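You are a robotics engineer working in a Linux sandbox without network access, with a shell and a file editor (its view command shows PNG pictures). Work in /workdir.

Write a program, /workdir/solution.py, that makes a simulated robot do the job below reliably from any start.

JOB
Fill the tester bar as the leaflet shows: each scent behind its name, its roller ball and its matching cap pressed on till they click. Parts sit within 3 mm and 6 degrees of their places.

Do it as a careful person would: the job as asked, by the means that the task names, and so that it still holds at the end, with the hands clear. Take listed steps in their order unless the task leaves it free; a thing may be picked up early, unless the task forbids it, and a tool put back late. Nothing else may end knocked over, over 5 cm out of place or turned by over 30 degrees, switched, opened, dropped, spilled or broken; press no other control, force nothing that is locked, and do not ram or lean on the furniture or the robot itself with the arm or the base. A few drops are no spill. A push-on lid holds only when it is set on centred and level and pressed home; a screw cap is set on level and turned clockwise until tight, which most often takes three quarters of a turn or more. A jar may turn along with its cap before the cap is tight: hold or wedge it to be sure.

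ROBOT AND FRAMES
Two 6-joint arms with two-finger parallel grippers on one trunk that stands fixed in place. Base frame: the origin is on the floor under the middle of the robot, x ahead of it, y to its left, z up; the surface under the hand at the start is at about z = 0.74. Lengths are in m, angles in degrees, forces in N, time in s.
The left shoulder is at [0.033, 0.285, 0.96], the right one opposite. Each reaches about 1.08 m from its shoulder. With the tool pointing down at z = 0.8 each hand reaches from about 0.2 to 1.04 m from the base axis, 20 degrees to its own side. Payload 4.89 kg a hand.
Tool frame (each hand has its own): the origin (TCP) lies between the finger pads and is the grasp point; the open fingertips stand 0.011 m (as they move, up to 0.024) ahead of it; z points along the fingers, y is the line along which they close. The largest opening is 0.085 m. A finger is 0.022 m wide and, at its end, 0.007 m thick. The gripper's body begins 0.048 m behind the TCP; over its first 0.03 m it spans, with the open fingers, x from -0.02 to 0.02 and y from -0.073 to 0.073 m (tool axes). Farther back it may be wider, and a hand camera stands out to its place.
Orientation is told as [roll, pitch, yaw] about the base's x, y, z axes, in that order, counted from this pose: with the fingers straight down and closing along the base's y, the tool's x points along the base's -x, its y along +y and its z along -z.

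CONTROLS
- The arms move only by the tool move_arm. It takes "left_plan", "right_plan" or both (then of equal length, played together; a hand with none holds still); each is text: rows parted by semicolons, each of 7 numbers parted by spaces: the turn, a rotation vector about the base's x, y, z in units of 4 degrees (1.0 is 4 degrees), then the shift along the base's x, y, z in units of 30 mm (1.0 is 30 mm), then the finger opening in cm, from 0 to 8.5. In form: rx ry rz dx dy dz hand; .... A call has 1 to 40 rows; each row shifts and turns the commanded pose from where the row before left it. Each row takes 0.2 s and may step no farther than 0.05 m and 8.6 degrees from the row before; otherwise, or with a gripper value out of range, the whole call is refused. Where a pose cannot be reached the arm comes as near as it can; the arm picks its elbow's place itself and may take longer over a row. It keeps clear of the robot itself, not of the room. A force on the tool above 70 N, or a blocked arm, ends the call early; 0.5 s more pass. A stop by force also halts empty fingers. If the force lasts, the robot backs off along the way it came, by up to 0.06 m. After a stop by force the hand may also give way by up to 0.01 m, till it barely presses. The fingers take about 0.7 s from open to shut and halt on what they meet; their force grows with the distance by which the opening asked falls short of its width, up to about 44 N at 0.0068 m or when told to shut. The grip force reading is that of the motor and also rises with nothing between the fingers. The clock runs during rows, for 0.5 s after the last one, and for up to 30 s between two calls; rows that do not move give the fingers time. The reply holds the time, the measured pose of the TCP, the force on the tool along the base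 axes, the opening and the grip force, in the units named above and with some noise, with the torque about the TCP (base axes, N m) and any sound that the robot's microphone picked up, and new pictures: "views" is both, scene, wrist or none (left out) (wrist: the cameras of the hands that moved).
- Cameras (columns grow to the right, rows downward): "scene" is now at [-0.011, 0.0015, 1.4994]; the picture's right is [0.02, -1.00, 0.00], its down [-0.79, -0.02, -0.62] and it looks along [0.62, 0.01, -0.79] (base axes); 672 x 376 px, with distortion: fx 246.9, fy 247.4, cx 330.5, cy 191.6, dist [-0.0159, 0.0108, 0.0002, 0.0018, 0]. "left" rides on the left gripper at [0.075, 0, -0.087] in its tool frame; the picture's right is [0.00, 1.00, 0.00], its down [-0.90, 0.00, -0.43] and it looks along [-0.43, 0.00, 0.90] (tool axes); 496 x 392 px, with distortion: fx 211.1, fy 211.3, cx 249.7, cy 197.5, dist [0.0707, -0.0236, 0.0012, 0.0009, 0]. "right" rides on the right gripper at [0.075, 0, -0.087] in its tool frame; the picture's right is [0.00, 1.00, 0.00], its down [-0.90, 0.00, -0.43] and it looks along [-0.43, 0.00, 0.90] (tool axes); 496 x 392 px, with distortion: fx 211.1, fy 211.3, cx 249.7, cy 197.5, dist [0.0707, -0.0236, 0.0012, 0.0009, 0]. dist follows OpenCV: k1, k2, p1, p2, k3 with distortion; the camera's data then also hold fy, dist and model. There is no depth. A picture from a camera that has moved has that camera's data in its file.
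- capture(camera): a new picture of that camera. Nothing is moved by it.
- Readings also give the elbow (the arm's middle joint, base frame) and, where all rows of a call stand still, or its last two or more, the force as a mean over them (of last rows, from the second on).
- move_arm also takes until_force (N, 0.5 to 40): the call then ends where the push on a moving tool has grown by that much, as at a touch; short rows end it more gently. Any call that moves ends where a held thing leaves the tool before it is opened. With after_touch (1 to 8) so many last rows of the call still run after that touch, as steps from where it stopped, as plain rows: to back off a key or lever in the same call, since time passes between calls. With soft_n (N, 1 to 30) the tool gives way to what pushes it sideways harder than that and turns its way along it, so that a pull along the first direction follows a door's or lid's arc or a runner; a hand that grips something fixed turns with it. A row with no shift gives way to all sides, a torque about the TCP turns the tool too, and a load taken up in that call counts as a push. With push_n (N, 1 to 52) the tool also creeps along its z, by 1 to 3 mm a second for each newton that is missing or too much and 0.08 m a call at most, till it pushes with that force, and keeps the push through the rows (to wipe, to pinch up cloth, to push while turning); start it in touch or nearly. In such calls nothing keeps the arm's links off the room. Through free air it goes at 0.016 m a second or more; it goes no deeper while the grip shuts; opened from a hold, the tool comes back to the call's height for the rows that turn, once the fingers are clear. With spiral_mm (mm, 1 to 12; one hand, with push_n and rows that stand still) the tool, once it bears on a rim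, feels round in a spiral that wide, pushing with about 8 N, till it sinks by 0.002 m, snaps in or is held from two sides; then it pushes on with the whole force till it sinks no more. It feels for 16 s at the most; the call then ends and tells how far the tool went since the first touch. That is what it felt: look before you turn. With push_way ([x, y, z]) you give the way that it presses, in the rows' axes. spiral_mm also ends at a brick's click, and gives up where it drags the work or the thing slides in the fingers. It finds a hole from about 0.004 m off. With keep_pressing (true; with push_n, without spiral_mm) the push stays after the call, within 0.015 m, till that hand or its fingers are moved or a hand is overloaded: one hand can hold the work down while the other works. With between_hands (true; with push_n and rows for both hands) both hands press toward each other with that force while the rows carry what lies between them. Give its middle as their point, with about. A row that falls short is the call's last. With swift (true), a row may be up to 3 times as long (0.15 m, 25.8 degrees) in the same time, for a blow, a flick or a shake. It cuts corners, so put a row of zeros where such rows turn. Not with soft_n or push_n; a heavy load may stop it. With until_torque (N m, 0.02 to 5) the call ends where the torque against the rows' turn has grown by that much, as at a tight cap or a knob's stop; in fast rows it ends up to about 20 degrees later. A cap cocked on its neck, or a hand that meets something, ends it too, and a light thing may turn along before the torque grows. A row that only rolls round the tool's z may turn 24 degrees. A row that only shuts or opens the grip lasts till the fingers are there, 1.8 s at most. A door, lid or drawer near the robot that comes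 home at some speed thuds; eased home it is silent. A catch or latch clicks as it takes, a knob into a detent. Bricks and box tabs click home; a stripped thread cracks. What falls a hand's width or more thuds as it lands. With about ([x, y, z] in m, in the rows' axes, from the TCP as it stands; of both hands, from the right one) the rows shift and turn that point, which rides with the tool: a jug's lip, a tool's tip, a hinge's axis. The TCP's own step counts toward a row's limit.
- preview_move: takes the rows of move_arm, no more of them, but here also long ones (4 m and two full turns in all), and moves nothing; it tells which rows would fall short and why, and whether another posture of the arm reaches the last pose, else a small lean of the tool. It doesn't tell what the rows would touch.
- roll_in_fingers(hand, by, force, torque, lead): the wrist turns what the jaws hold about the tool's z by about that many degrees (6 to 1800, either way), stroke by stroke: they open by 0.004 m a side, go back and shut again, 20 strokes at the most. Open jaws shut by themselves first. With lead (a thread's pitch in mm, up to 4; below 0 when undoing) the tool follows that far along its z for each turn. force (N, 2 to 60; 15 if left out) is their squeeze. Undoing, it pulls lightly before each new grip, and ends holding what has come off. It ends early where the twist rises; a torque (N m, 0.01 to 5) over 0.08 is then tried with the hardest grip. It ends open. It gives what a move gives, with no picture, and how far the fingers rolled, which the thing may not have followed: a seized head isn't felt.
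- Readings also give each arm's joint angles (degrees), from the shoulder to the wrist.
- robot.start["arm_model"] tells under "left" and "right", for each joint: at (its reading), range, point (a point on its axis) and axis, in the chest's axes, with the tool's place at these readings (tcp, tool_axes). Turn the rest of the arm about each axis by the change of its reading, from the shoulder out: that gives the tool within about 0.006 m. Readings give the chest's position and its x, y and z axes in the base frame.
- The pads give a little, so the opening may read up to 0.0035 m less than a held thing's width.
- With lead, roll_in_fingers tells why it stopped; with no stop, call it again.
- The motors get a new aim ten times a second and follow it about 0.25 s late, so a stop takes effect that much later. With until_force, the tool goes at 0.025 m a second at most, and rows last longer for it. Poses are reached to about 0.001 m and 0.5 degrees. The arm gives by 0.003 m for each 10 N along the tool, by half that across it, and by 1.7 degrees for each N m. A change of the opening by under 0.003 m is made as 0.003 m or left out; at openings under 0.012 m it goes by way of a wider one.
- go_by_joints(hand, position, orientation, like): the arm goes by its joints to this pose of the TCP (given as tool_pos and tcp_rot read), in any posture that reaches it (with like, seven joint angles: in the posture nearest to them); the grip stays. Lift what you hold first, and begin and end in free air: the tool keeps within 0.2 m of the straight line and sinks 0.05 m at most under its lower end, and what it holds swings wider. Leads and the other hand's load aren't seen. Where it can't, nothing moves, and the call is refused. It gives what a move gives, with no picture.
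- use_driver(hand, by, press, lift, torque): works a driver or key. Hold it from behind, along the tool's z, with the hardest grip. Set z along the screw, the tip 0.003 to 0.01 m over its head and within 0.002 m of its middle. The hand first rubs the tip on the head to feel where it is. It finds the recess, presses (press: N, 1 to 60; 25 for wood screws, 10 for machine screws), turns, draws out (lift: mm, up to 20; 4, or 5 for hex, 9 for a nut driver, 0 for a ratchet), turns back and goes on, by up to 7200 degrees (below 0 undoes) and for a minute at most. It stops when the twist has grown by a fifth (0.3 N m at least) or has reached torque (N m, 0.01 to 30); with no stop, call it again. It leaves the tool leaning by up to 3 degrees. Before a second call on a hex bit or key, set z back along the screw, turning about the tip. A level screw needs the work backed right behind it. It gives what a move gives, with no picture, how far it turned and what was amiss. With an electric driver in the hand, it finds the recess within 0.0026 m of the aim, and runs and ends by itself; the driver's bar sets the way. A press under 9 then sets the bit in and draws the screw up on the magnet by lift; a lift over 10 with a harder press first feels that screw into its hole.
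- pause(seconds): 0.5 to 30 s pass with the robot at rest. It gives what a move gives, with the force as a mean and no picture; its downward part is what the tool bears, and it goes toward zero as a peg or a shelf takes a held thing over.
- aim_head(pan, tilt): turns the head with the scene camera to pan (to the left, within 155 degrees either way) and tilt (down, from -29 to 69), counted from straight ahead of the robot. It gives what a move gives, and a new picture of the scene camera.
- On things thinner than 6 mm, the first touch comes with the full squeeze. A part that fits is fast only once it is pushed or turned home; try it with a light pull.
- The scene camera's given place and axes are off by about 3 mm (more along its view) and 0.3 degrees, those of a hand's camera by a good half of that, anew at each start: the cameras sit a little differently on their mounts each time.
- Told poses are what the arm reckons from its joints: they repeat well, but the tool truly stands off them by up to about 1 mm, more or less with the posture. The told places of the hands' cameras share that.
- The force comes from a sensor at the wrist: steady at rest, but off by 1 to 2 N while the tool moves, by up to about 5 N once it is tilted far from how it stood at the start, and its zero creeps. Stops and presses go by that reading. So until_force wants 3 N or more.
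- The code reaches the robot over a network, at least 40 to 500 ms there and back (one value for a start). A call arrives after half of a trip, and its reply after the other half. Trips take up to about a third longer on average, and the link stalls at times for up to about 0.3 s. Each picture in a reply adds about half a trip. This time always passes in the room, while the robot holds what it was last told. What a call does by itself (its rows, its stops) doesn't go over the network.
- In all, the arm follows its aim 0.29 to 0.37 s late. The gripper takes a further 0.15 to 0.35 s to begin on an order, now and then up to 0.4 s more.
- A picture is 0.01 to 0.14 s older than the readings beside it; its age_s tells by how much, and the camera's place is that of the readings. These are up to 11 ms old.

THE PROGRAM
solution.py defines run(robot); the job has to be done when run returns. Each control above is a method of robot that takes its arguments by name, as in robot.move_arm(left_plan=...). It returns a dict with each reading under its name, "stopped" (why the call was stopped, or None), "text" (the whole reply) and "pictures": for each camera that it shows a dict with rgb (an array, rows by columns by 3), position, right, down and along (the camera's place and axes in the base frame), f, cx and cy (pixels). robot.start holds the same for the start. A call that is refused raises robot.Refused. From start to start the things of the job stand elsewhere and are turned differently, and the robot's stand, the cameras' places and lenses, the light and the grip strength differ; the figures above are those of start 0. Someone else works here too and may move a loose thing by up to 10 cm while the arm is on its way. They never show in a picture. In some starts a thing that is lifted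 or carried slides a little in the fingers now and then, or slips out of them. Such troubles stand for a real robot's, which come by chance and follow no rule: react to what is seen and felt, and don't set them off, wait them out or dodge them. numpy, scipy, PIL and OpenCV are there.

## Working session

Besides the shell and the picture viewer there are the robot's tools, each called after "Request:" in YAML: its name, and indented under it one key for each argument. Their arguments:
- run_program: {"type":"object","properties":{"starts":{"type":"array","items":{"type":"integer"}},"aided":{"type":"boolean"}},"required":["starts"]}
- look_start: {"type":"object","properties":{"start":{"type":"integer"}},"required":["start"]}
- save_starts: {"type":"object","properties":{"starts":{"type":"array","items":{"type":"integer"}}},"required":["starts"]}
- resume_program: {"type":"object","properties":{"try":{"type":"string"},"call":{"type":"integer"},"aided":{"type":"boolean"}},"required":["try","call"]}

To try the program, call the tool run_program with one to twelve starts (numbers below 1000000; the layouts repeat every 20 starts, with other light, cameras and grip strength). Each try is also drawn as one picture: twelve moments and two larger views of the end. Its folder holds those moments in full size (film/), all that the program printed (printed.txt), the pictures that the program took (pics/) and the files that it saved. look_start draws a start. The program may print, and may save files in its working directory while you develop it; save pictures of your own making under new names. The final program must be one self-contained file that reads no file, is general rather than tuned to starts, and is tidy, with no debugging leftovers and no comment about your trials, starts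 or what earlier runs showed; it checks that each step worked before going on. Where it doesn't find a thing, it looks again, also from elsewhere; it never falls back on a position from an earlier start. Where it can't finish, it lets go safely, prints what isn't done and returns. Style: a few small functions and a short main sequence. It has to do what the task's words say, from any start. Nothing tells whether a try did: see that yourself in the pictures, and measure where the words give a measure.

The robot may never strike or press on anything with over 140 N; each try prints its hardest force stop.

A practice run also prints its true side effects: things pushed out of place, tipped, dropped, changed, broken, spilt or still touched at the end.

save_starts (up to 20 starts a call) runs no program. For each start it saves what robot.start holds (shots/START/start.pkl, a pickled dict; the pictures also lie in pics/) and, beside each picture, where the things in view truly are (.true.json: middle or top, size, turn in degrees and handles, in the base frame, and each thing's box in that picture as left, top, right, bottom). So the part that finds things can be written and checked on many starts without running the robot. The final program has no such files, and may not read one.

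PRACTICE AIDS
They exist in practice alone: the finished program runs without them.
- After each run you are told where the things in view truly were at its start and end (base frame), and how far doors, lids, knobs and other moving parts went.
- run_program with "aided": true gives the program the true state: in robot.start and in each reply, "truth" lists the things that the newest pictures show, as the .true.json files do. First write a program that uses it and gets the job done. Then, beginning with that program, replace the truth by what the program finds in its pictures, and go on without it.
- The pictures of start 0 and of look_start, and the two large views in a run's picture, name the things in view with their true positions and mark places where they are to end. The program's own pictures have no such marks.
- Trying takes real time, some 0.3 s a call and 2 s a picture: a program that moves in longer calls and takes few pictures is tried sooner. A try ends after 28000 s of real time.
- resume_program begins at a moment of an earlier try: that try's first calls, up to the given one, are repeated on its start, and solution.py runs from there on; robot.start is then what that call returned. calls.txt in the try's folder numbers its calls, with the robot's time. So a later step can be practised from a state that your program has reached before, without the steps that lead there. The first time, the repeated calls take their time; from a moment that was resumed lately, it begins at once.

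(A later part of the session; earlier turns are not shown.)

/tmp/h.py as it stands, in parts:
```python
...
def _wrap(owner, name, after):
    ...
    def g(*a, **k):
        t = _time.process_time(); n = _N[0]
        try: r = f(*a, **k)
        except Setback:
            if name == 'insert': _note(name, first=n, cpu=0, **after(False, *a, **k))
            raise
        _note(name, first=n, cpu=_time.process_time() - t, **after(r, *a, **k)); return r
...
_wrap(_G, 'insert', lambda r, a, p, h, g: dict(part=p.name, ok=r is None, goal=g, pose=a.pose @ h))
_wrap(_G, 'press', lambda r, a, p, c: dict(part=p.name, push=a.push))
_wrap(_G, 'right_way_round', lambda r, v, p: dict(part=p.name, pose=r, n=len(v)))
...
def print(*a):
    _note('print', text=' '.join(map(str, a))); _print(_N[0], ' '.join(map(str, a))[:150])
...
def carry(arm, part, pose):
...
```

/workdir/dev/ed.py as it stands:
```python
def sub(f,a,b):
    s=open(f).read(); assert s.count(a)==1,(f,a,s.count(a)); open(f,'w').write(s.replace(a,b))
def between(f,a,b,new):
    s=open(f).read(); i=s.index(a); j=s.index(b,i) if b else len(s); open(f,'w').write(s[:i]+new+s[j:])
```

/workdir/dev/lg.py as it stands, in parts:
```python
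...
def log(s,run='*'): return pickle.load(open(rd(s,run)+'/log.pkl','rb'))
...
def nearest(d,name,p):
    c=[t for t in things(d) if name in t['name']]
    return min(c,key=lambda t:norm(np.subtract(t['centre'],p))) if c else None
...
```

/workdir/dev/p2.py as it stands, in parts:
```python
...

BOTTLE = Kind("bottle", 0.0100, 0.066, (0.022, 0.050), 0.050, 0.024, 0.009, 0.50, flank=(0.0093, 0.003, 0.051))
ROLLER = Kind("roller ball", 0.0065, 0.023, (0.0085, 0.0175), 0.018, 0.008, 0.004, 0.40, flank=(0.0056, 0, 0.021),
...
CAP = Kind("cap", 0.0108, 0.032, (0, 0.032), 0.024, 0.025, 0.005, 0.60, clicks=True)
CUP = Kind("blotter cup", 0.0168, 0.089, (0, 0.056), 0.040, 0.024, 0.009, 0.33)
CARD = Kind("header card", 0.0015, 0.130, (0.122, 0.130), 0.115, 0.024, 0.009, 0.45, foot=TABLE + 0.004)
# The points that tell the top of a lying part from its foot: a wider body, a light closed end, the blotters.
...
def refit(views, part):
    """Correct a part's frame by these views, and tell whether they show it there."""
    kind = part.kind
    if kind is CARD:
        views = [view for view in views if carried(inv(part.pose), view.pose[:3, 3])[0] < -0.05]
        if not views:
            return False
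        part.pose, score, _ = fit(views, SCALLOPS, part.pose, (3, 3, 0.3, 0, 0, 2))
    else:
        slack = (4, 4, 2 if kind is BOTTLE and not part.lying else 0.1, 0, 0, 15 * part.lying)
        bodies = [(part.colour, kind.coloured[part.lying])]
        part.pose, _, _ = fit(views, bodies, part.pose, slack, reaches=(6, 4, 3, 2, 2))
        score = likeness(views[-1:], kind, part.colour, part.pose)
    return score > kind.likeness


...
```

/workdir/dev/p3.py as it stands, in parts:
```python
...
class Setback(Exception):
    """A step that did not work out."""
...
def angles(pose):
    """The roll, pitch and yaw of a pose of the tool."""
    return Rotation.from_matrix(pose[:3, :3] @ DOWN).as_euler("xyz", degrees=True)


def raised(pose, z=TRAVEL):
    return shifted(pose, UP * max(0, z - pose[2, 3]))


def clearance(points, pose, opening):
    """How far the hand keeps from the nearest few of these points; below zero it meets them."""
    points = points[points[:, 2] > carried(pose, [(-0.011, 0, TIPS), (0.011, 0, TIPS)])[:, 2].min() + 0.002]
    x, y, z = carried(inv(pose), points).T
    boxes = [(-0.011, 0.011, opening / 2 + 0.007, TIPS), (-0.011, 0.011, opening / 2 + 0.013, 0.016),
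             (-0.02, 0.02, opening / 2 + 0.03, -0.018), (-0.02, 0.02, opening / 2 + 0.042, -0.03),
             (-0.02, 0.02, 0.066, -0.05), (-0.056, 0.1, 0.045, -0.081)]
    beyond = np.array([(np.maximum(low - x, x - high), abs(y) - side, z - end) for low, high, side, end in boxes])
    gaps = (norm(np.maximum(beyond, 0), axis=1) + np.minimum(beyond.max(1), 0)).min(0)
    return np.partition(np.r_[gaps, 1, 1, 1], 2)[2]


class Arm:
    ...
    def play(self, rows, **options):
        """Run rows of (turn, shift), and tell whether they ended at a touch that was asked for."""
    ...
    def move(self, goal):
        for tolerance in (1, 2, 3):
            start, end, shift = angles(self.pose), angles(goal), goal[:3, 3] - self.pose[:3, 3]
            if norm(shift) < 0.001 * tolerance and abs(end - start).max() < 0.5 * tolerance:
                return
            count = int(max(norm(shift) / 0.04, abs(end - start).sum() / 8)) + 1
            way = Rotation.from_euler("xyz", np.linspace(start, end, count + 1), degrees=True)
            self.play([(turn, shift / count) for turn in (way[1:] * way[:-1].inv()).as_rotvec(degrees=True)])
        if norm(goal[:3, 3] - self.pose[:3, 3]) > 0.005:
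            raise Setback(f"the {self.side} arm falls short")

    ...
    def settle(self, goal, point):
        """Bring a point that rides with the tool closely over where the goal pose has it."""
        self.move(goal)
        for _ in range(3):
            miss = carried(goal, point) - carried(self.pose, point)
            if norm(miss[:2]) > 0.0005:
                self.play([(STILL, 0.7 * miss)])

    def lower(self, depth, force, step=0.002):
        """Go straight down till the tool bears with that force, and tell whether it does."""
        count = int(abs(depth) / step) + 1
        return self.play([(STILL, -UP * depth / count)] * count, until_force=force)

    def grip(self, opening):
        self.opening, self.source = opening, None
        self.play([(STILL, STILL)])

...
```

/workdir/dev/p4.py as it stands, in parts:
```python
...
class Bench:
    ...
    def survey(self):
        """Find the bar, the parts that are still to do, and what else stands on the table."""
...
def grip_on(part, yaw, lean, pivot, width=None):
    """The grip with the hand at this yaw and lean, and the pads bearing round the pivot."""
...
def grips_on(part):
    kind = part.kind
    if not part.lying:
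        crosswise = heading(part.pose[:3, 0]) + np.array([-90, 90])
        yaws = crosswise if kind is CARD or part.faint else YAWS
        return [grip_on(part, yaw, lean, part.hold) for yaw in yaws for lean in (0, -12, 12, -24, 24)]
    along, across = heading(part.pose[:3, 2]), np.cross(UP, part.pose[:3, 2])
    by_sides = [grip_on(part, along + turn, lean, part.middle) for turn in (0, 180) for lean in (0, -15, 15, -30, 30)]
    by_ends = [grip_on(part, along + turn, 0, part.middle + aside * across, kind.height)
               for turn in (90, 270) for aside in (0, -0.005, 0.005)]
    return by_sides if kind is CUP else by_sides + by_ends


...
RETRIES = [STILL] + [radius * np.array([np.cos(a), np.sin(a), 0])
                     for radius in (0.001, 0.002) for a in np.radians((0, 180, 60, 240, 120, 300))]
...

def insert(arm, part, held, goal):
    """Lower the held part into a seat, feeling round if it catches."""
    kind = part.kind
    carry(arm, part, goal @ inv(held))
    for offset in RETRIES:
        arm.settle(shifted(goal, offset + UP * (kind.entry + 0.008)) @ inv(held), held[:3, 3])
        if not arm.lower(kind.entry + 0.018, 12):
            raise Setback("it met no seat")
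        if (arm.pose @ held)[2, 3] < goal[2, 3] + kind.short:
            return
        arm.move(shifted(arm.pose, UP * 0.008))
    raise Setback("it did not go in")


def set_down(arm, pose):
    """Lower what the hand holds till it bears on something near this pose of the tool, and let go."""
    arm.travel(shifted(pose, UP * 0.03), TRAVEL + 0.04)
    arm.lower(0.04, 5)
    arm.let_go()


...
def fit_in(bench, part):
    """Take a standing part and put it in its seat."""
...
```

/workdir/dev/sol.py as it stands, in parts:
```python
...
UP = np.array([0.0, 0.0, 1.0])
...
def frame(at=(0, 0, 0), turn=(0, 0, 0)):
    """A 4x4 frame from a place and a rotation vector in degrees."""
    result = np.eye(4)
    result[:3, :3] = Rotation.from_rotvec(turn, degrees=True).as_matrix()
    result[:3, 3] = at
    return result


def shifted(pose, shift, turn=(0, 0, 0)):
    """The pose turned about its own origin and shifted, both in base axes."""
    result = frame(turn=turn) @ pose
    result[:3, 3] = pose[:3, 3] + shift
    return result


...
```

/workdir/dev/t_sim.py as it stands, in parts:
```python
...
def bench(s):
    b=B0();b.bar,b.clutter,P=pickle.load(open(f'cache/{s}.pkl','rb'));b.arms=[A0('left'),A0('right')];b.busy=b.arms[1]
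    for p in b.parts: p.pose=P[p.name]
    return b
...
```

```bash
cd /workdir/dev; python3 - <<'EOF'
from ed import *
between('p4.py','''    by_sides = [grip_on(part, along + turn, lean''','''    return by_sides if''','''    leans = (0, -10, 10, -20, 20, -30, 30)
    by_sides = [grip_on(part, along + turn, lean, part.middle) for turn in (0, 180) for lean in leans]
    by_ends = [grip_on(part, along + turn, lean, part.middle + aside * across, kind.height)
               for turn in (90, 270) for lean in leans for aside in ((0,) if lean else (0, -0.005, 0.005))]
''')
sub('p2.py','    return score > kind.likeness\n','    return score > 0.75 * kind.likeness\n')
sub('p2.py','(0.022, 0.050), 0.050, 0.024, 0.009,','(0.022, 0.050), 0.050, 0.024, 0.015,')
sub('p2.py','(0, 0.056), 0.040, 0.024, 0.009,','(0, 0.056), 0.040, 0.024, 0.015,')
sub('p2.py','0.115, 0.024, 0.009, 0.45','0.115, 0.024, 0.012, 0.45')
sub('p3.py','''def clearance(''','''def rows_between(start, goal):
    """The rows of (turn, shift) that lead from one pose of the tool to another."""
    first, last, shift = angles(start), angles(goal), goal[:3, 3] - start[:3, 3]
    count = int(max(norm(shift) / 0.04, abs(last - first).sum() / 8)) + 1
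    way = Rotation.from_euler("xyz", np.linspace(first, last, count + 1), degrees=True)
    return [(turn, shift / count) for turn in (way[1:] * way[:-1].inv()).as_rotvec(degrees=True)]


def clearance(''')
between('p3.py','''            start, end, shift = angles(self.pose)''','''        if norm(goal[:3, 3] - self.pose[:3, 3]) > 0.005''','''            if (norm(goal[:3, 3] - self.pose[:3, 3]) < 0.001 * tolerance
                    and abs(angles(goal) - angles(self.pose)).max() < 0.5 * tolerance):
                return
            self.play(rows_between(self.pose, goal))
''')
between('p4.py','def insert(','def set_down(','''def push_home(arm, part, held, goal):
    """Lower the held part till it bears, and tell whether it is then in its seat."""
    clicks = arm.clicks
    if not arm.lower((arm.pose @ held)[2, 3] - goal[2, 3] + 0.01, 12):
        raise Setback("it met no seat")
    return arm.clicks > clicks or (arm.pose @ held)[2, 3] < goal[2, 3] + part.kind.short


def insert(arm, part, held, goal):
    """Put the held part in its seat, feeling round if it catches."""
    for offset in RETRIES:
        arm.settle(shifted(goal, offset + UP * (part.kind.entry + 0.012)) @ inv(held), held[:3, 3])
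        if push_home(arm, part, held, goal):
            return
        arm.move(shifted(arm.pose, UP * 0.008))
    raise Setback("it did not go in")


def insert_card(arm, part, held, goal):
    """Slip one corner of the card into the slot, slide it to the slot's end, level the card there and lower it."""
    corner = frame((0, 0.085, 0))

    def stage(along, rise, tilt):
        return goal @ corner @ frame((0, along, CARD.entry + rise), (-tilt, 0, 0)) @ inv(held @ corner)

    for across in (0, 0.001, -0.001, 0.002, -0.002):
        shift = across * goal[:3, 0]
        arm.settle(shifted(stage(-0.007, 0.012, 7), shift), (held @ corner)[:3, 3])
        if not arm.lower(0.02, 6):
            way = [arm.pose] + [shifted(stage(*place), shift) for place in
                                ((0.001, -0.008, 7), (0.0015, -0.008, 3.5), (0.002, -0.008, 0), (0, -0.01, 0))]
            for start, end in itertools.pairwise(way):
                arm.play(rows_between(start, end))
            if push_home(arm, part, held, goal):
                return
            break
        arm.move(shifted(arm.pose, UP * 0.008))
    raise Setback("it did not go in")


''')
sub('p4.py','''    insert(arm, part, held, goal)
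    arm.grip(grip.opening)''','''    carry(arm, part, goal @ inv(held))
    (insert_card if part.kind is CARD else insert)(arm, part, held, goal)
    arm.grip(grip.opening)''')
sub('hook.py',"if name == 'insert':","if 'insert' in name:")
sub('hook.py',"_wrap(_G, 'press'","_wrap(_G, 'insert_card', lambda r, a, p, h, g: dict(part=p.name, ok=r is None, goal=g, pose=a.pose @ h))\n_wrap(_G, 'press'")
EOF
python3 --version
cat > e11.py <<'EOF'
_ic = insert_card
def insert_card(arm, part, held, goal):
    _ic(arm, part, held, goal)
    for dx, dy in ((0, 2.5), (0, -2.5), (1.3, 0), (-1.3, 0), (1, -1.5), (-1, 1.5), (0, 4), (0, -3.5), (2.2, 0)):
        arm.grip(0.026); arm.settle(goal @ inv(held), held[:3, 3]); arm.grip(0)
        h = inv(arm.pose) @ goal; h[:3, :3] = held[:3, :3]; h[1, 3] = 0
        arm.move(raised(arm.pose, 0.94))
        try:
            _ic(arm, part, h, goal @ frame((dx / 1000, dy / 1000, 0))); print('ok', dx, dy)
        except Setback as x:
            print('FAILED', dx, dy, x); return
def fill(bench):
    for p in bench.parts[:-1]: p.done = True
    bench.survey(); fit_in(bench, bench.parts[-1])
def inspect(bench): pass
EOF
cat hook.py e11.py > /tmp/h.py; ./build.sh /tmp/h.py; (python3 t_sim.py 80 42 88 49 > /tmp/o1.txt 2>&1 &) ; python3 t_sim.py 86 53 41 44 ; cat /tmp/o1.txt
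```

```text
Python 3.13.15
1121 sol.py
6 86 40s rose cap:up [ 50. -90.] w22 [ 5. 91.] | fern cap:up [ 50. -90.] w22 [ 5. 91.]
13 53 31s fern cap:fit [-12. -15.] w22 [ 5. 21.]
1 41 39s 
4 44 37s 
0 80 38s 
2 42 31s fern cap:lay [-20. -51.] w32 [  6. 140.]
8 88 38s lagoon roller ball:fit [  0. -75.] w13 [ 5. 25.] | fern cap:lay [-20. -43.] w32 [  5. 158.]
9 49 34s fern cap:lay [-30.  76.] w22 [ -1. 119.]
```

Request:
run_program:
  starts: [88,80,91,84]
  aided: true

```text
start 88: the program ran to its end; ended at 267 s after 224 calls; force stops 0; side effects: none; picture: runs/016_start88/film.png
truly, at the start (base frame, m): tester bar middle [0.605, 0.002, 0.757], turned -90.0 degrees; peony tester bottle middle [0.772, 0.008, 0.773], turned -162.0 degrees; rose tester bottle middle [0.71, 0.198, 0.773], turned 17.0 degrees; fern tester bottle middle [0.851, 0.239, 0.773], turned 63.0 degrees; lilac tester bottle middle [0.927, 0.155, 0.773], turned -141.0 degrees; lagoon tester bottle middle [0.373, 0.147, 0.773], turned 106.0 degrees; honey tester bottle middle [0.479, -0.013, 0.773], turned 26.0 degrees; blotter cup middle [0.747, -0.147, 0.784], turned 107.0 degrees; header card middle [0.763, 0.186, 0.809], turned -90.0 degrees; roller ball middle [0.601, -0.233, 0.757], turned -68.0 degrees; tester cap middle [0.758, -0.055, 0.756], turned -115.0 degrees; roller ball middle [0.619, -0.278, 0.757], turned -68.0 degrees; tester cap middle [0.699, 0.023, 0.756], turned -106.0 degrees; roller ball middle [0.559, -0.251, 0.757], turned -68.0 degrees; tester cap middle [0.706, 0.136, 0.751], turned -133.0 degrees; roller ball middle [0.576, -0.295, 0.757], turned -68.0 degrees
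truly, at the end (base frame, m): tester bar middle [0.605, 0.001, 0.757], turned -90.0 degrees; peony tester bottle middle [0.772, 0.008, 0.773], turned -162.0 degrees; rose tester bottle middle [0.71, 0.198, 0.773], turned 17.0 degrees; fern tester bottle middle [0.851, 0.239, 0.773], turned 63.0 degrees; lilac tester bottle middle [0.927, 0.155, 0.773], turned -141.0 degrees; lagoon tester bottle middle [0.373, 0.147, 0.773], turned 106.0 degrees; honey tester bottle middle [0.479, -0.013, 0.773], turned 26.0 degrees; blotter cup middle [0.747, -0.147, 0.784], turned 107.0 degrees; header card middle [0.641, 0.023, 0.815], turned -90.0 degrees; roller ball middle [0.601, -0.233, 0.757], turned -68.0 degrees; tester cap middle [0.758, -0.055, 0.756], turned -115.0 degrees; roller ball middle [0.619, -0.278, 0.757], turned -68.0 degrees; tester cap middle [0.699, 0.023, 0.756], turned -106.0 degrees; roller ball middle [0.559, -0.251, 0.757], turned -68.0 degrees; tester cap middle [0.706, 0.136, 0.751], turned -133.0 degrees; roller ball middle [0.576, -0.295, 0.757], turned -68.0 degrees
130 ok 0 2.5
143 ok 0 -2.5
156 ok 1.3 0
168 ok -1.3 0
183 ok 1 -1.5
197 ok -1 1.5
210 ok 0 4
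221 FAILED 0 -3.5 it did not go in
224 The tester bar is filled.

start 80: the program ran to its end; ended at 196 s after 169 calls; force stops 0; side effects: none; picture: runs/016_start80/film.png
truly, at the start (base frame, m): tester bar middle [0.55, -0.015, 0.757], turned -90.0 degrees; peony tester bottle middle [0.428, -0.066, 0.773], turned 170.0 degrees; rose tester bottle middle [0.695, 0.025, 0.773], turned -100.0 degrees; fern tester bottle middle [0.626, 0.289, 0.773], turned 59.0 degrees; lilac tester bottle middle [0.343, 0.166, 0.773], turned 29.0 degrees; lagoon tester bottle middle [0.804, 0.212, 0.773], turned 34.0 degrees; honey tester bottle middle [0.424, -0.017, 0.773], turned -121.0 degrees; blotter cup middle [0.725, -0.273, 0.784], turned -141.0 degrees; header card middle [0.717, 0.172, 0.809], turned -86.0 degrees; roller ball middle [0.629, -0.251, 0.757], turned -67.0 degrees; tester cap middle [0.712, -0.037, 0.751], turned -18.0 degrees; roller ball middle [0.648, -0.295, 0.757], turned -67.0 degrees; tester cap middle [0.651, 0.025, 0.756], turned -87.0 degrees; roller ball middle [0.587, -0.268, 0.757], turned -67.0 degrees; tester cap middle [0.646, 0.14, 0.751], turned -129.0 degrees; roller ball middle [0.606, -0.313, 0.757], turned -67.0 degrees
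truly, at the end (base frame, m): tester bar middle [0.55, -0.015, 0.757], turned -90.0 degrees; peony tester bottle middle [0.428, -0.066, 0.773], turned 170.0 degrees; rose tester bottle middle [0.695, 0.025, 0.773], turned -100.0 degrees; fern tester bottle middle [0.626, 0.289, 0.773], turned 59.0 degrees; lilac tester bottle middle [0.343, 0.166, 0.773], turned 29.0 degrees; lagoon tester bottle middle [0.804, 0.212, 0.773], turned 34.0 degrees; honey tester bottle middle [0.424, -0.017, 0.773], turned -121.0 degrees; blotter cup middle [0.725, -0.273, 0.784], turned -141.0 degrees; header card middle [0.586, 0.007, 0.815], turned -90.0 degrees; roller ball middle [0.629, -0.251, 0.757], turned -67.0 degrees; tester cap middle [0.712, -0.037, 0.751], turned -18.0 degrees; roller ball middle [0.648, -0.295, 0.757], turned -67.0 degrees; tester cap middle [0.651, 0.025, 0.756], turned -87.0 degrees; roller ball middle [0.587, -0.268, 0.757], turned -67.0 degrees; tester cap middle [0.646, 0.14, 0.751], turned -129.0 degrees; roller ball middle [0.606, -0.313, 0.757], turned -67.0 degrees
137 ok 0 2.5
149 ok 0 -2.5
160 ok 1.3 0
166 Stopped: stopped in row 2 (left hand): the held thing left the tool; the commanded pose is now the measured one
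169 Not done: header card

start 91: the program ran to its end; ended at 310 s after 245 calls; force stops 0; side effects: none; picture: runs/016_start91/film.png
truly, at the start (base frame, m): tester bar middle [0.601, -0.178, 0.757], turned -91.0 degrees; peony tester bottle middle [0.883, 0.024, 0.773], turned -72.0 degrees; rose tester bottle middle [0.76, -0.148, 0.773], turned -169.0 degrees; fern tester bottle middle [0.432, -0.116, 0.773], turned -105.0 degrees; lilac tester bottle middle [0.749, -0.101, 0.773], turned -94.0 degrees; lagoon tester bottle middle [0.763, -0.248, 0.773], turned -79.0 degrees; honey tester bottle middle [0.493, -0.104, 0.773], turned -90.0 degrees; blotter cup middle [0.452, -0.348, 0.784], turned -174.0 degrees; header card middle [0.761, 0.032, 0.809], turned -87.0 degrees; roller ball middle [0.697, -0.418, 0.757], turned -87.0 degrees; tester cap middle [0.686, -0.252, 0.756], turned -95.0 degrees; roller ball middle [0.699, -0.466, 0.757], turned -87.0 degrees; tester cap middle [0.685, -0.143, 0.756], turned -85.0 degrees; roller ball middle [0.651, -0.42, 0.757], turned -87.0 degrees; tester cap middle [0.7, 0.005, 0.756], turned -92.0 degrees; roller ball middle [0.653, -0.468, 0.757], turned -87.0 degrees
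truly, at the end (base frame, m): tester bar middle [0.602, -0.174, 0.757], turned -90.0 degrees; peony tester bottle middle [0.883, 0.024, 0.773], turned -72.0 degrees; rose tester bottle middle [0.76, -0.148, 0.773], turned -169.0 degrees; fern tester bottle middle [0.432, -0.116, 0.773], turned -105.0 degrees; lilac tester bottle middle [0.749, -0.101, 0.773], turned -94.0 degrees; lagoon tester bottle middle [0.763, -0.248, 0.773], turned -79.0 degrees; honey tester bottle middle [0.493, -0.104, 0.773], turned -90.0 degrees; blotter cup middle [0.452, -0.348, 0.784], turned -174.0 degrees; header card middle [0.638, -0.152, 0.815], turned -90.0 degrees; roller ball middle [0.697, -0.418, 0.757], turned -87.0 degrees; tester cap middle [0.686, -0.252, 0.756], turned -95.0 degrees; roller ball middle [0.699, -0.466, 0.757], turned -87.0 degrees; tester cap middle [0.685, -0.143, 0.756], turned -85.0 degrees; roller ball middle [0.651, -0.42, 0.757], turned -87.0 degrees; tester cap middle [0.7, 0.005, 0.756], turned -92.0 degrees; roller ball middle [0.653, -0.468, 0.757], turned -87.0 degrees
129 ok 0 2.5
144 ok 0 -2.5
156 ok 1.3 0
172 ok -1.3 0
184 ok 1 -1.5
200 ok -1 1.5
214 ok 0 4
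228 ok 0 -3.5
241 ok 2.2 0
245 The tester bar is filled.

start 84: the program ran to its end; ended at 203 s after 159 calls; force stops 0; side effects: none; picture: runs/016_start84/film.png
truly, at the start (base frame, m): tester bar middle [0.592, -0.017, 0.757], turned -88.0 degrees; peony tester bottle middle [0.459, 0.049, 0.773], turned -53.0 degrees; rose tester bottle middle [0.451, 0.161, 0.773], turned 121.0 degrees; fern tester bottle middle [0.451, 0.211, 0.773], turned 43.0 degrees; lilac tester bottle middle [0.497, -0.071, 0.773], turned -156.0 degrees; lagoon tester bottle middle [0.759, 0.03, 0.773], turned -1.0 degrees; honey tester bottle middle [0.413, 0.106, 0.773], turned 40.0 degrees; blotter cup middle [0.773, -0.092, 0.784], turned 133.0 degrees; header card middle [0.795, 0.168, 0.809], turned -108.0 degrees; roller ball middle [0.74, -0.237, 0.757], turned -69.0 degrees; tester cap middle [0.689, -0.115, 0.756], turned -112.0 degrees; roller ball middle [0.757, -0.282, 0.757], turned -69.0 degrees; tester cap middle [0.698, -0.001, 0.756], turned -92.0 degrees; roller ball middle [0.697, -0.253, 0.757], turned -69.0 degrees; tester cap middle [0.685, 0.125, 0.751], turned 178.0 degrees; roller ball middle [0.714, -0.298, 0.757], turned -69.0 degrees
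truly, at the end (base frame, m): tester bar middle [0.592, -0.015, 0.757], turned -87.0 degrees; peony tester bottle middle [0.459, 0.049, 0.773], turned -53.0 degrees; rose tester bottle middle [0.451, 0.161, 0.773], turned 121.0 degrees; fern tester bottle middle [0.451, 0.211, 0.773], turned 43.0 degrees; lilac tester bottle middle [0.497, -0.071, 0.773], turned -156.0 degrees; lagoon tester bottle middle [0.759, 0.03, 0.773], turned -1.0 degrees; honey tester bottle middle [0.413, 0.106, 0.773], turned 40.0 degrees; blotter cup middle [0.773, -0.092, 0.784], turned 133.0 degrees; header card middle [0.624, 0.008, 0.815], turned -87.0 degrees; roller ball middle [0.74, -0.237, 0.757], turned -69.0 degrees; tester cap middle [0.689, -0.115, 0.756], turned -112.0 degrees; roller ball middle [0.757, -0.282, 0.757], turned -69.0 degrees; tester cap middle [0.698, -0.001, 0.756], turned -92.0 degrees; roller ball middle [0.697, -0.253, 0.757], turned -69.0 degrees; tester cap middle [0.685, 0.125, 0.751], turned 178.0 degrees; roller ball middle [0.714, -0.298, 0.757], turned -69.0 degrees
137 ok 0 2.5
150 ok 0 -2.5
157 Stopped: stopped in row 2 (left hand): the held thing left the tool; the commanded pose is now the measured one
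159 Not done: header card
```

```bash
cd /workdir/dev; cat > t_c2.py <<'EOF'
from lg import *
s,a,b=map(int,sys.argv[1:4])
for e in log(s):
    if a<=e['call']<=b:
        if e['tag']=='call' and e['name']!='capture':
            d=e['d'];sd=e['side'];t=nearest(d,'header card',(0,0,0));B=nearest(d,'tester bar',(0,0,0))
            print(e['call'],d[sd+'_tool_pos'],d[sd+'_tcp_rot'],d[sd+'_ft_force'],d[sd+'_gripper_width'],'uf' if 'until_force' in e['args'] else '','TOUCH' if d['stopped'] else '',t and (t['centre'],t['tilt']),B and B['centre'][:2])
        elif e['tag'] in('print',): print('   ',e['text'][:40])
EOF
python3 t_c2.py 88 106 156; python3 t_c2.py 84 108 158 | tail -36
```

```text
106 [0.7603, 0.1857, 0.8747] [0.2, 0.1, -89.7] [1.1, 0.9, 1.2] 0.0027   ([0.761, 0.186, 0.809], 0) [0.605, 0.002]
107 [0.7597, 0.1858, 0.994] [0.1, 0.1, -89.7] [0.4, 0.3, -0.5] 0.0027   ([0.761, 0.186, 0.928], 0) [0.605, 0.002]
108 [0.6395, 0.0238, 0.9962] [-0.3, -0.2, -0.3] [1.0, 0.6, -0.3] 0.0027   ([0.642, 0.024, 0.93], 1) [0.605, 0.002]
109 [0.6399, 0.0239, 0.9952] [0.2, 0.3, 0.2] [0.3, 1.0, 0.2] 0.0027   ([0.641, 0.025, 0.929], 0) [0.605, 0.002]
111 [0.6401, 0.0244, 0.9944] [-0.1, 0.1, -89.8] [0.8, -0.2, 0.0] 0.0027   ([0.641, 0.024, 0.929], 0) [0.605, 0.002]
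112 [0.64, 0.0347, 0.927] [0.1, -7.1, -90.2] [-0.1, -0.1, 0.5] 0.0027   ([0.641, 0.026, 0.862], 7) [0.605, 0.002]
113 [0.6399, 0.0349, 0.9069] [0.0, -7.1, -90.1] [-0.2, 0.4, -0.2] 0.0027 uf  ([0.641, 0.026, 0.842], 7) [0.605, 0.002]
114 [0.6402, 0.0416, 0.9058] [-0.1, -7.5, -90.1] [0.2, -2.1, 0.5] 0.0027   ([0.641, 0.033, 0.841], 8) [0.605, 0.002]
115 [0.6398, 0.0342, 0.9017] [0.2, -3.9, -90.0] [0.4, -1.8, 0.9] 0.0027   ([0.641, 0.029, 0.836], 4) [0.605, 0.002]
116 [0.6396, 0.0263, 0.8961] [0.4, -0.2, -90.1] [-1.0, -0.5, 0.6] 0.0027   ([0.641, 0.025, 0.831], 1) [0.605, 0.002]
117 [0.6401, 0.0248, 0.8938] [0.3, -0.1, -90.0] [-0.1, 2.2, 0.0] 0.0032   ([0.641, 0.024, 0.828], 1) [0.605, 0.002]
118 [0.6399, 0.0237, 0.8804] [0.4, 0.2, -89.9] [-0.2, 0.7, 1.3] 0.0027 uf TOUCH ([0.641, 0.023, 0.815], 0) [0.605, 0.002]
119 [0.64, 0.0246, 0.8806] [0.4, 0.2, -89.9] [0.2, 0.3, 1.0] 0.026   ([0.638, 0.024, 0.815], 3) [0.605, 0.002]
120 [0.64, 0.0246, 0.8807] [0.4, 0.2, -89.9] [0.4, 0.5, 0.8] 0.026   ([0.638, 0.024, 0.815], 3) [0.605, 0.002]
121 [0.639, 0.0237, 0.8805] [0.4, 0.2, -89.9] [0.5, 0.4, 0.5] 0.026   ([0.638, 0.024, 0.815], 3) [0.605, 0.002]
122 [0.639, 0.0237, 0.8804] [0.3, 0.0, -90.1] [0.6, 0.0, 0.7] 0.0027   ([0.64, 0.024, 0.815], 1) [0.605, 0.002]
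123 [0.6392, 0.0237, 0.9403] [0.1, 0.0, -90.2] [0.4, 0.1, -0.6] 0.0027   ([0.64, 0.024, 0.875], 0) [0.605, 0.002]
124 [0.6397, 0.036, 0.9256] [0.1, -7.3, -90.1] [0.0, 0.4, -0.2] 0.0027   ([0.641, 0.028, 0.861], 7) [0.605, 0.002]
125 [0.6401, 0.0361, 0.9061] [0.0, -7.2, -90.1] [-0.2, 0.5, 0.3] 0.0027 uf  ([0.641, 0.028, 0.841], 7) [0.605, 0.002]
126 [0.6393, 0.0425, 0.9064] [0.1, -7.8, -90.2] [-0.3, -4.8, 0.2] 0.0027   ([0.64, 0.034, 0.841], 8) [0.605, 0.002]
127 [0.6399, 0.0347, 0.9019] [0.2, -4.0, -90.1] [-0.1, -2.3, 1.0] 0.0027   ([0.641, 0.03, 0.837], 5) [0.605, 0.002]
128 [0.64, 0.0275, 0.8974] [0.0, -0.6, -90.0] [0.0, -2.3, 1.3] 0.0027   ([0.641, 0.026, 0.832], 2) [0.605, 0.002]
129 [0.64, 0.0259, 0.8938] [0.0, 0.1, -90.1] [0.8, -0.4, 0.3] 0.0027   ([0.641, 0.026, 0.828], 1) [0.605, 0.002]
130 [0.6402, 0.0241, 0.8808] [0.1, 0.2, -89.9] [0.6, -2.1, 0.7] 0.0027 uf TOUCH ([0.641, 0.025, 0.815], 0) [0.605, 0.002]
    ok 0 2.5
131 [0.6404, 0.0264, 0.8811] [0.1, 0.1, -89.9] [0.7, 0.7, 0.2] 0.026   ([0.638, 0.024, 0.815], 3) [0.605, 0.002]
132 [0.639, 0.024, 0.88] [0.1, 0.1, -89.9] [0.3, 0.8, 0.1] 0.026   ([0.638, 0.024, 0.815], 3) [0.605, 0.002]
133 [0.6402, 0.0242, 0.8811] [0.1, 0.1, -89.9] [0.3, 0.3, -0.1] 0.026   ([0.638, 0.024, 0.815], 3) [0.605, 0.002]
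134 [0.6402, 0.0252, 0.881] [0.1, 0.1, -89.9] [0.5, -0.2, 0.2] 0.0027   ([0.641, 0.024, 0.815], 0) [0.605, 0.002]
135 [0.6402, 0.0249, 0.9401] [0.1, 0.1, -89.9] [0.2, 0.0, -0.2] 0.0027   ([0.641, 0.024, 0.874], 0) [0.605, 0.002]
136 [0.6401, 0.0319, 0.9268] [0.0, -7.0, -90.1] [0.4, 0.3, -0.4] 0.0027   ([0.641, 0.023, 0.861], 7) [0.605, 0.002]
137 [0.6404, 0.0322, 0.925] [-0.1, -7.0, -90.1] [0.3, -0.2, -0.3] 0.0027   ([0.641, 0.023, 0.86], 7) [0.605, 0.002]
138 [0.6398, 0.0325, 0.9059] [-0.1, -7.0, -90.1] [0.4, -0.1, 0.4] 0.0027 uf  ([0.641, 0.023, 0.84], 7) [0.605, 0.002]
139 [0.6409, 0.0403, 0.9065] [-0.2, -7.0, -90.0] [0.3, -0.3, -0.4] 0.0027   ([0.641, 0.031, 0.841], 7) [0.605, 0.002]
140 [0.6399, 0.0333, 0.9021] [0.1, -3.7, -90.0] [0.2, 0.6, 0.3] 0.0027   ([0.641, 0.028, 0.836], 4) [0.605, 0.002]
141 [0.6402, 0.0249, 0.8968] [-0.1, -0.1, -90.2] [0.8, 0.6, 0.4] 0.0027   ([0.641, 0.024, 0.831], 1) [0.605, 0.002]
142 [0.6401, 0.0237, 0.8946] [0.0, 0.5, -90.1] [0.3, 2.8, 1.6] 0.0027   ([0.641, 0.023, 0.829], 0) [0.605, 0.002]
143 [0.6401, 0.0236, 0.881] [0.0, 0.4, -90.1] [0.5, 1.0, 0.5] 0.0027 uf TOUCH ([0.641, 0.023, 0.815], 0) [0.605, 0.001]
    ok 0 -2.5
144 [0.64, 0.0234, 0.8809] [-0.1, -0.2, -90.1] [0.2, 0.8, 0.4] 0.026   ([0.639, 0.023, 0.815], 3) [0.605, 0.001]
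145 [0.6406, 0.0244, 0.8809] [-0.1, -0.1, -90.1] [0.4, 0.1, 0.6] 0.026   ([0.639, 0.023, 0.815], 3) [0.605, 0.001]
146 [0.6405, 0.0244, 0.8799] [-0.1, -0.1, -90.1] [0.1, 0.3, 0.7] 0.026   ([0.639, 0.023, 0.815], 3) [0.605, 0.001]
147 [0.6405, 0.0243, 0.8799] [-0.1, 0.4, -90.0] [-0.1, 0.2, 0.5] 0.0027   ([0.641, 0.023, 0.815], 0) [0.605, 0.001]
148 [0.6399, 0.0243, 0.9402] [-0.1, 0.4, -90.1] [0.3, 0.2, 0.1] 0.0027   ([0.641, 0.023, 0.875], 0) [0.605, 0.001]
149 [0.6418, 0.0345, 0.926] [0.4, -7.2, -90.1] [0.3, -0.1, -0.4] 0.0027   ([0.643, 0.025, 0.862], 8) [0.605, 0.001]
150 [0.6406, 0.035, 0.9252] [0.4, -7.1, -90.1] [0.2, 0.2, -0.4] 0.0027   ([0.642, 0.025, 0.861], 8) [0.605, 0.001]
151 [0.6406, 0.035, 0.9055] [0.2, -7.0, -90.0] [-0.7, -0.1, -0.1] 0.0027 uf  ([0.641, 0.025, 0.841], 7) [0.605, 0.001]
152 [0.6408, 0.043, 0.9053] [0.0, -7.5, -89.9] [-0.3, -1.5, 0.4] 0.0027   ([0.642, 0.033, 0.841], 8) [0.605, 0.001]
153 [0.6414, 0.0351, 0.901] [-0.1, -3.9, -89.9] [-1.8, 0.3, 1.5] 0.0027   ([0.642, 0.029, 0.836], 4) [0.605, 0.001]
154 [0.6414, 0.0275, 0.8952] [-0.1, -0.5, -89.9] [-0.7, 0.6, 0.7] 0.0027   ([0.642, 0.025, 0.83], 1) [0.605, 0.001]
155 [0.6409, 0.026, 0.8931] [0.1, -0.2, -89.9] [-0.7, 2.0, 0.7] 0.0027   ([0.642, 0.024, 0.828], 1) [0.605, 0.001]
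156 [0.6413, 0.0257, 0.8799] [-0.2, -0.1, -89.9] [-0.5, -0.1, 0.9] 0.0027 uf TOUCH ([0.642, 0.024, 0.815], 1) [0.605, 0.001]
    ok 1.3 0
126 [0.627, 0.0078, 0.8803] [0.0, 0.0, 92.6] [-0.1, -0.2, 0.7] 0.0028   ([0.626, 0.007, 0.815], 0) [0.592, -0.016]
127 [0.6268, 0.0079, 0.9399] [0.1, 0.0, 92.6] [-0.1, -0.2, 0.2] 0.0028   ([0.626, 0.007, 0.875], 0) [0.592, -0.016]
128 [0.6265, 0.0191, 0.9258] [-0.1, 7.1, 92.5] [0.1, -0.2, 0.7] 0.0028   ([0.626, 0.011, 0.861], 7) [0.592, -0.016]
129 [0.6257, 0.0203, 0.9257] [-0.1, 7.0, 92.6] [0.4, -0.3, 0.1] 0.0028   ([0.626, 0.012, 0.861], 7) [0.592, -0.016]
130 [0.6258, 0.0193, 0.9259] [-0.1, 7.0, 92.6] [0.2, -0.1, -0.1] 0.0028   ([0.626, 0.011, 0.861], 7) [0.592, -0.016]
131 [0.6258, 0.0193, 0.9259] [-0.1, 7.0, 92.6] [0.2, -0.2, 0.1] 0.0028   ([0.626, 0.011, 0.861], 7) [0.592, -0.016]
132 [0.6261, 0.02, 0.9054] [-0.1, 7.0, 92.6] [0.5, -0.2, 0.6] 0.0028 uf  ([0.626, 0.011, 0.841], 7) [0.592, -0.016]
133 [0.6264, 0.0264, 0.9065] [-0.1, 7.8, 92.6] [0.0, -3.5, 0.8] 0.0028   ([0.626, 0.017, 0.842], 8) [0.592, -0.016]
134 [0.6268, 0.0192, 0.9024] [0.0, 4.0, 92.7] [-0.4, -2.4, 0.1] 0.0028   ([0.626, 0.014, 0.837], 4) [0.592, -0.015]
135 [0.6269, 0.012, 0.8973] [-0.1, 0.4, 92.7] [0.0, -1.6, 0.6] 0.0028   ([0.626, 0.01, 0.832], 1) [0.592, -0.015]
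136 [0.6268, 0.0102, 0.894] [-0.2, 0.0, 92.6] [-0.1, -0.2, 0.8] 0.0028   ([0.626, 0.01, 0.829], 0) [0.592, -0.015]
137 [0.6271, 0.0099, 0.8803] [-0.2, -0.2, 92.6] [-0.5, 0.0, 2.9] 0.0028 uf TOUCH ([0.627, 0.009, 0.815], 0) [0.592, -0.015]
    ok 0 2.5
138 [0.6271, 0.01, 0.8803] [-0.2, -0.2, 92.6] [0.0, -0.3, 0.9] 0.026   ([0.627, 0.009, 0.815], 0) [0.592, -0.015]
139 [0.6266, 0.0079, 0.8805] [0.3, 0.2, 93.1] [0.1, -0.2, 0.8] 0.026   ([0.627, 0.009, 0.815], 0) [0.592, -0.015]
140 [0.6277, 0.0081, 0.8804] [0.3, 0.2, 93.1] [-0.2, -0.2, 0.5] 0.026   ([0.627, 0.009, 0.815], 0) [0.592, -0.015]
141 [0.6277, 0.0081, 0.8803] [0.2, 0.2, 93.1] [0.5, 0.0, 0.7] 0.0028   ([0.627, 0.009, 0.815], 0) [0.592, -0.015]
142 [0.6276, 0.0081, 0.9395] [0.4, 0.2, 93.2] [0.1, -0.1, 0.4] 0.0028   ([0.626, 0.009, 0.874], 0) [0.592, -0.015]
143 [0.6267, 0.014, 0.9262] [-0.2, 6.8, 92.5] [-0.4, 0.3, 0.3] 0.0028   ([0.626, 0.008, 0.861], 7) [0.592, -0.015]
144 [0.6258, 0.0141, 0.925] [-0.2, 6.8, 92.5] [0.3, 0.2, 0.5] 0.0028   ([0.625, 0.008, 0.86], 7) [0.592, -0.015]
145 [0.6258, 0.014, 0.906] [-0.2, 6.8, 92.5] [0.3, -0.1, 0.4] 0.0028 uf  ([0.626, 0.008, 0.841], 7) [0.592, -0.015]
146 [0.626, 0.0227, 0.9055] [-0.2, 6.9, 92.6] [0.0, -0.5, 0.3] 0.0028   ([0.626, 0.017, 0.84], 7) [0.592, -0.015]
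147 [0.6261, 0.0147, 0.901] [-0.3, 3.8, 92.6] [0.1, 0.1, 0.5] 0.0028   ([0.626, 0.012, 0.836], 4) [0.592, -0.015]
148 [0.6269, 0.0075, 0.8963] [-0.1, 0.1, 92.7] [0.2, -0.1, 0.1] 0.0028   ([0.626, 0.009, 0.831], 0) [0.592, -0.015]
149 [0.6268, 0.0061, 0.8944] [0.0, -0.4, 92.6] [0.0, 2.8, 1.1] 0.0028   ([0.626, 0.008, 0.829], 0) [0.592, -0.015]
150 [0.6276, 0.0062, 0.8804] [0.0, -0.2, 92.6] [0.0, 2.5, 2.5] 0.0028 uf TOUCH ([0.627, 0.008, 0.815], 0) [0.592, -0.015]
    ok 0 -2.5
151 [0.6275, 0.0052, 0.8806] [0.0, 0.3, 92.6] [0.1, 0.0, 0.6] 0.026   ([0.629, 0.008, 0.815], 3) [0.592, -0.015]
152 [0.6264, 0.0075, 0.8801] [0.0, -0.2, 92.6] [-0.2, -0.5, 0.4] 0.026   ([0.629, 0.008, 0.815], 3) [0.592, -0.015]
153 [0.6264, 0.0075, 0.88] [0.0, -0.2, 92.6] [-0.2, -0.3, 0.7] 0.026   ([0.629, 0.008, 0.815], 3) [0.592, -0.015]
154 [0.6267, 0.0063, 0.8809] [0.0, -0.2, 92.6] [-0.2, -0.4, 0.4] 0.026   ([0.629, 0.008, 0.815], 3) [0.592, -0.015]
155 [0.6267, 0.0072, 0.8798] [0.0, -0.2, 92.6] [0.2, -0.4, 0.8] 0.026   ([0.629, 0.008, 0.815], 3) [0.592, -0.015]
156 [0.6269, 0.0071, 0.88] [-0.1, -0.2, 92.6] [0.0, -0.2, 0.8] 0.0028   ([0.626, 0.008, 0.815], 0) [0.592, -0.015]
157 [0.6273, 0.0074, 0.9403] [-0.1, -0.2, 92.6] [-0.1, -0.1, 0.4] 0.0  TOUCH ([0.624, 0.008, 0.815], 3) [0.592, -0.015]
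    Stopped: stopped in row 2 (left hand): t
158 [0.6272, 0.0075, 0.9553] [0.0, -0.2, 92.6] [-0.1, 0.1, 0.5] 0.0   ([0.624, 0.008, 0.815], 3) [0.592, -0.015]
```

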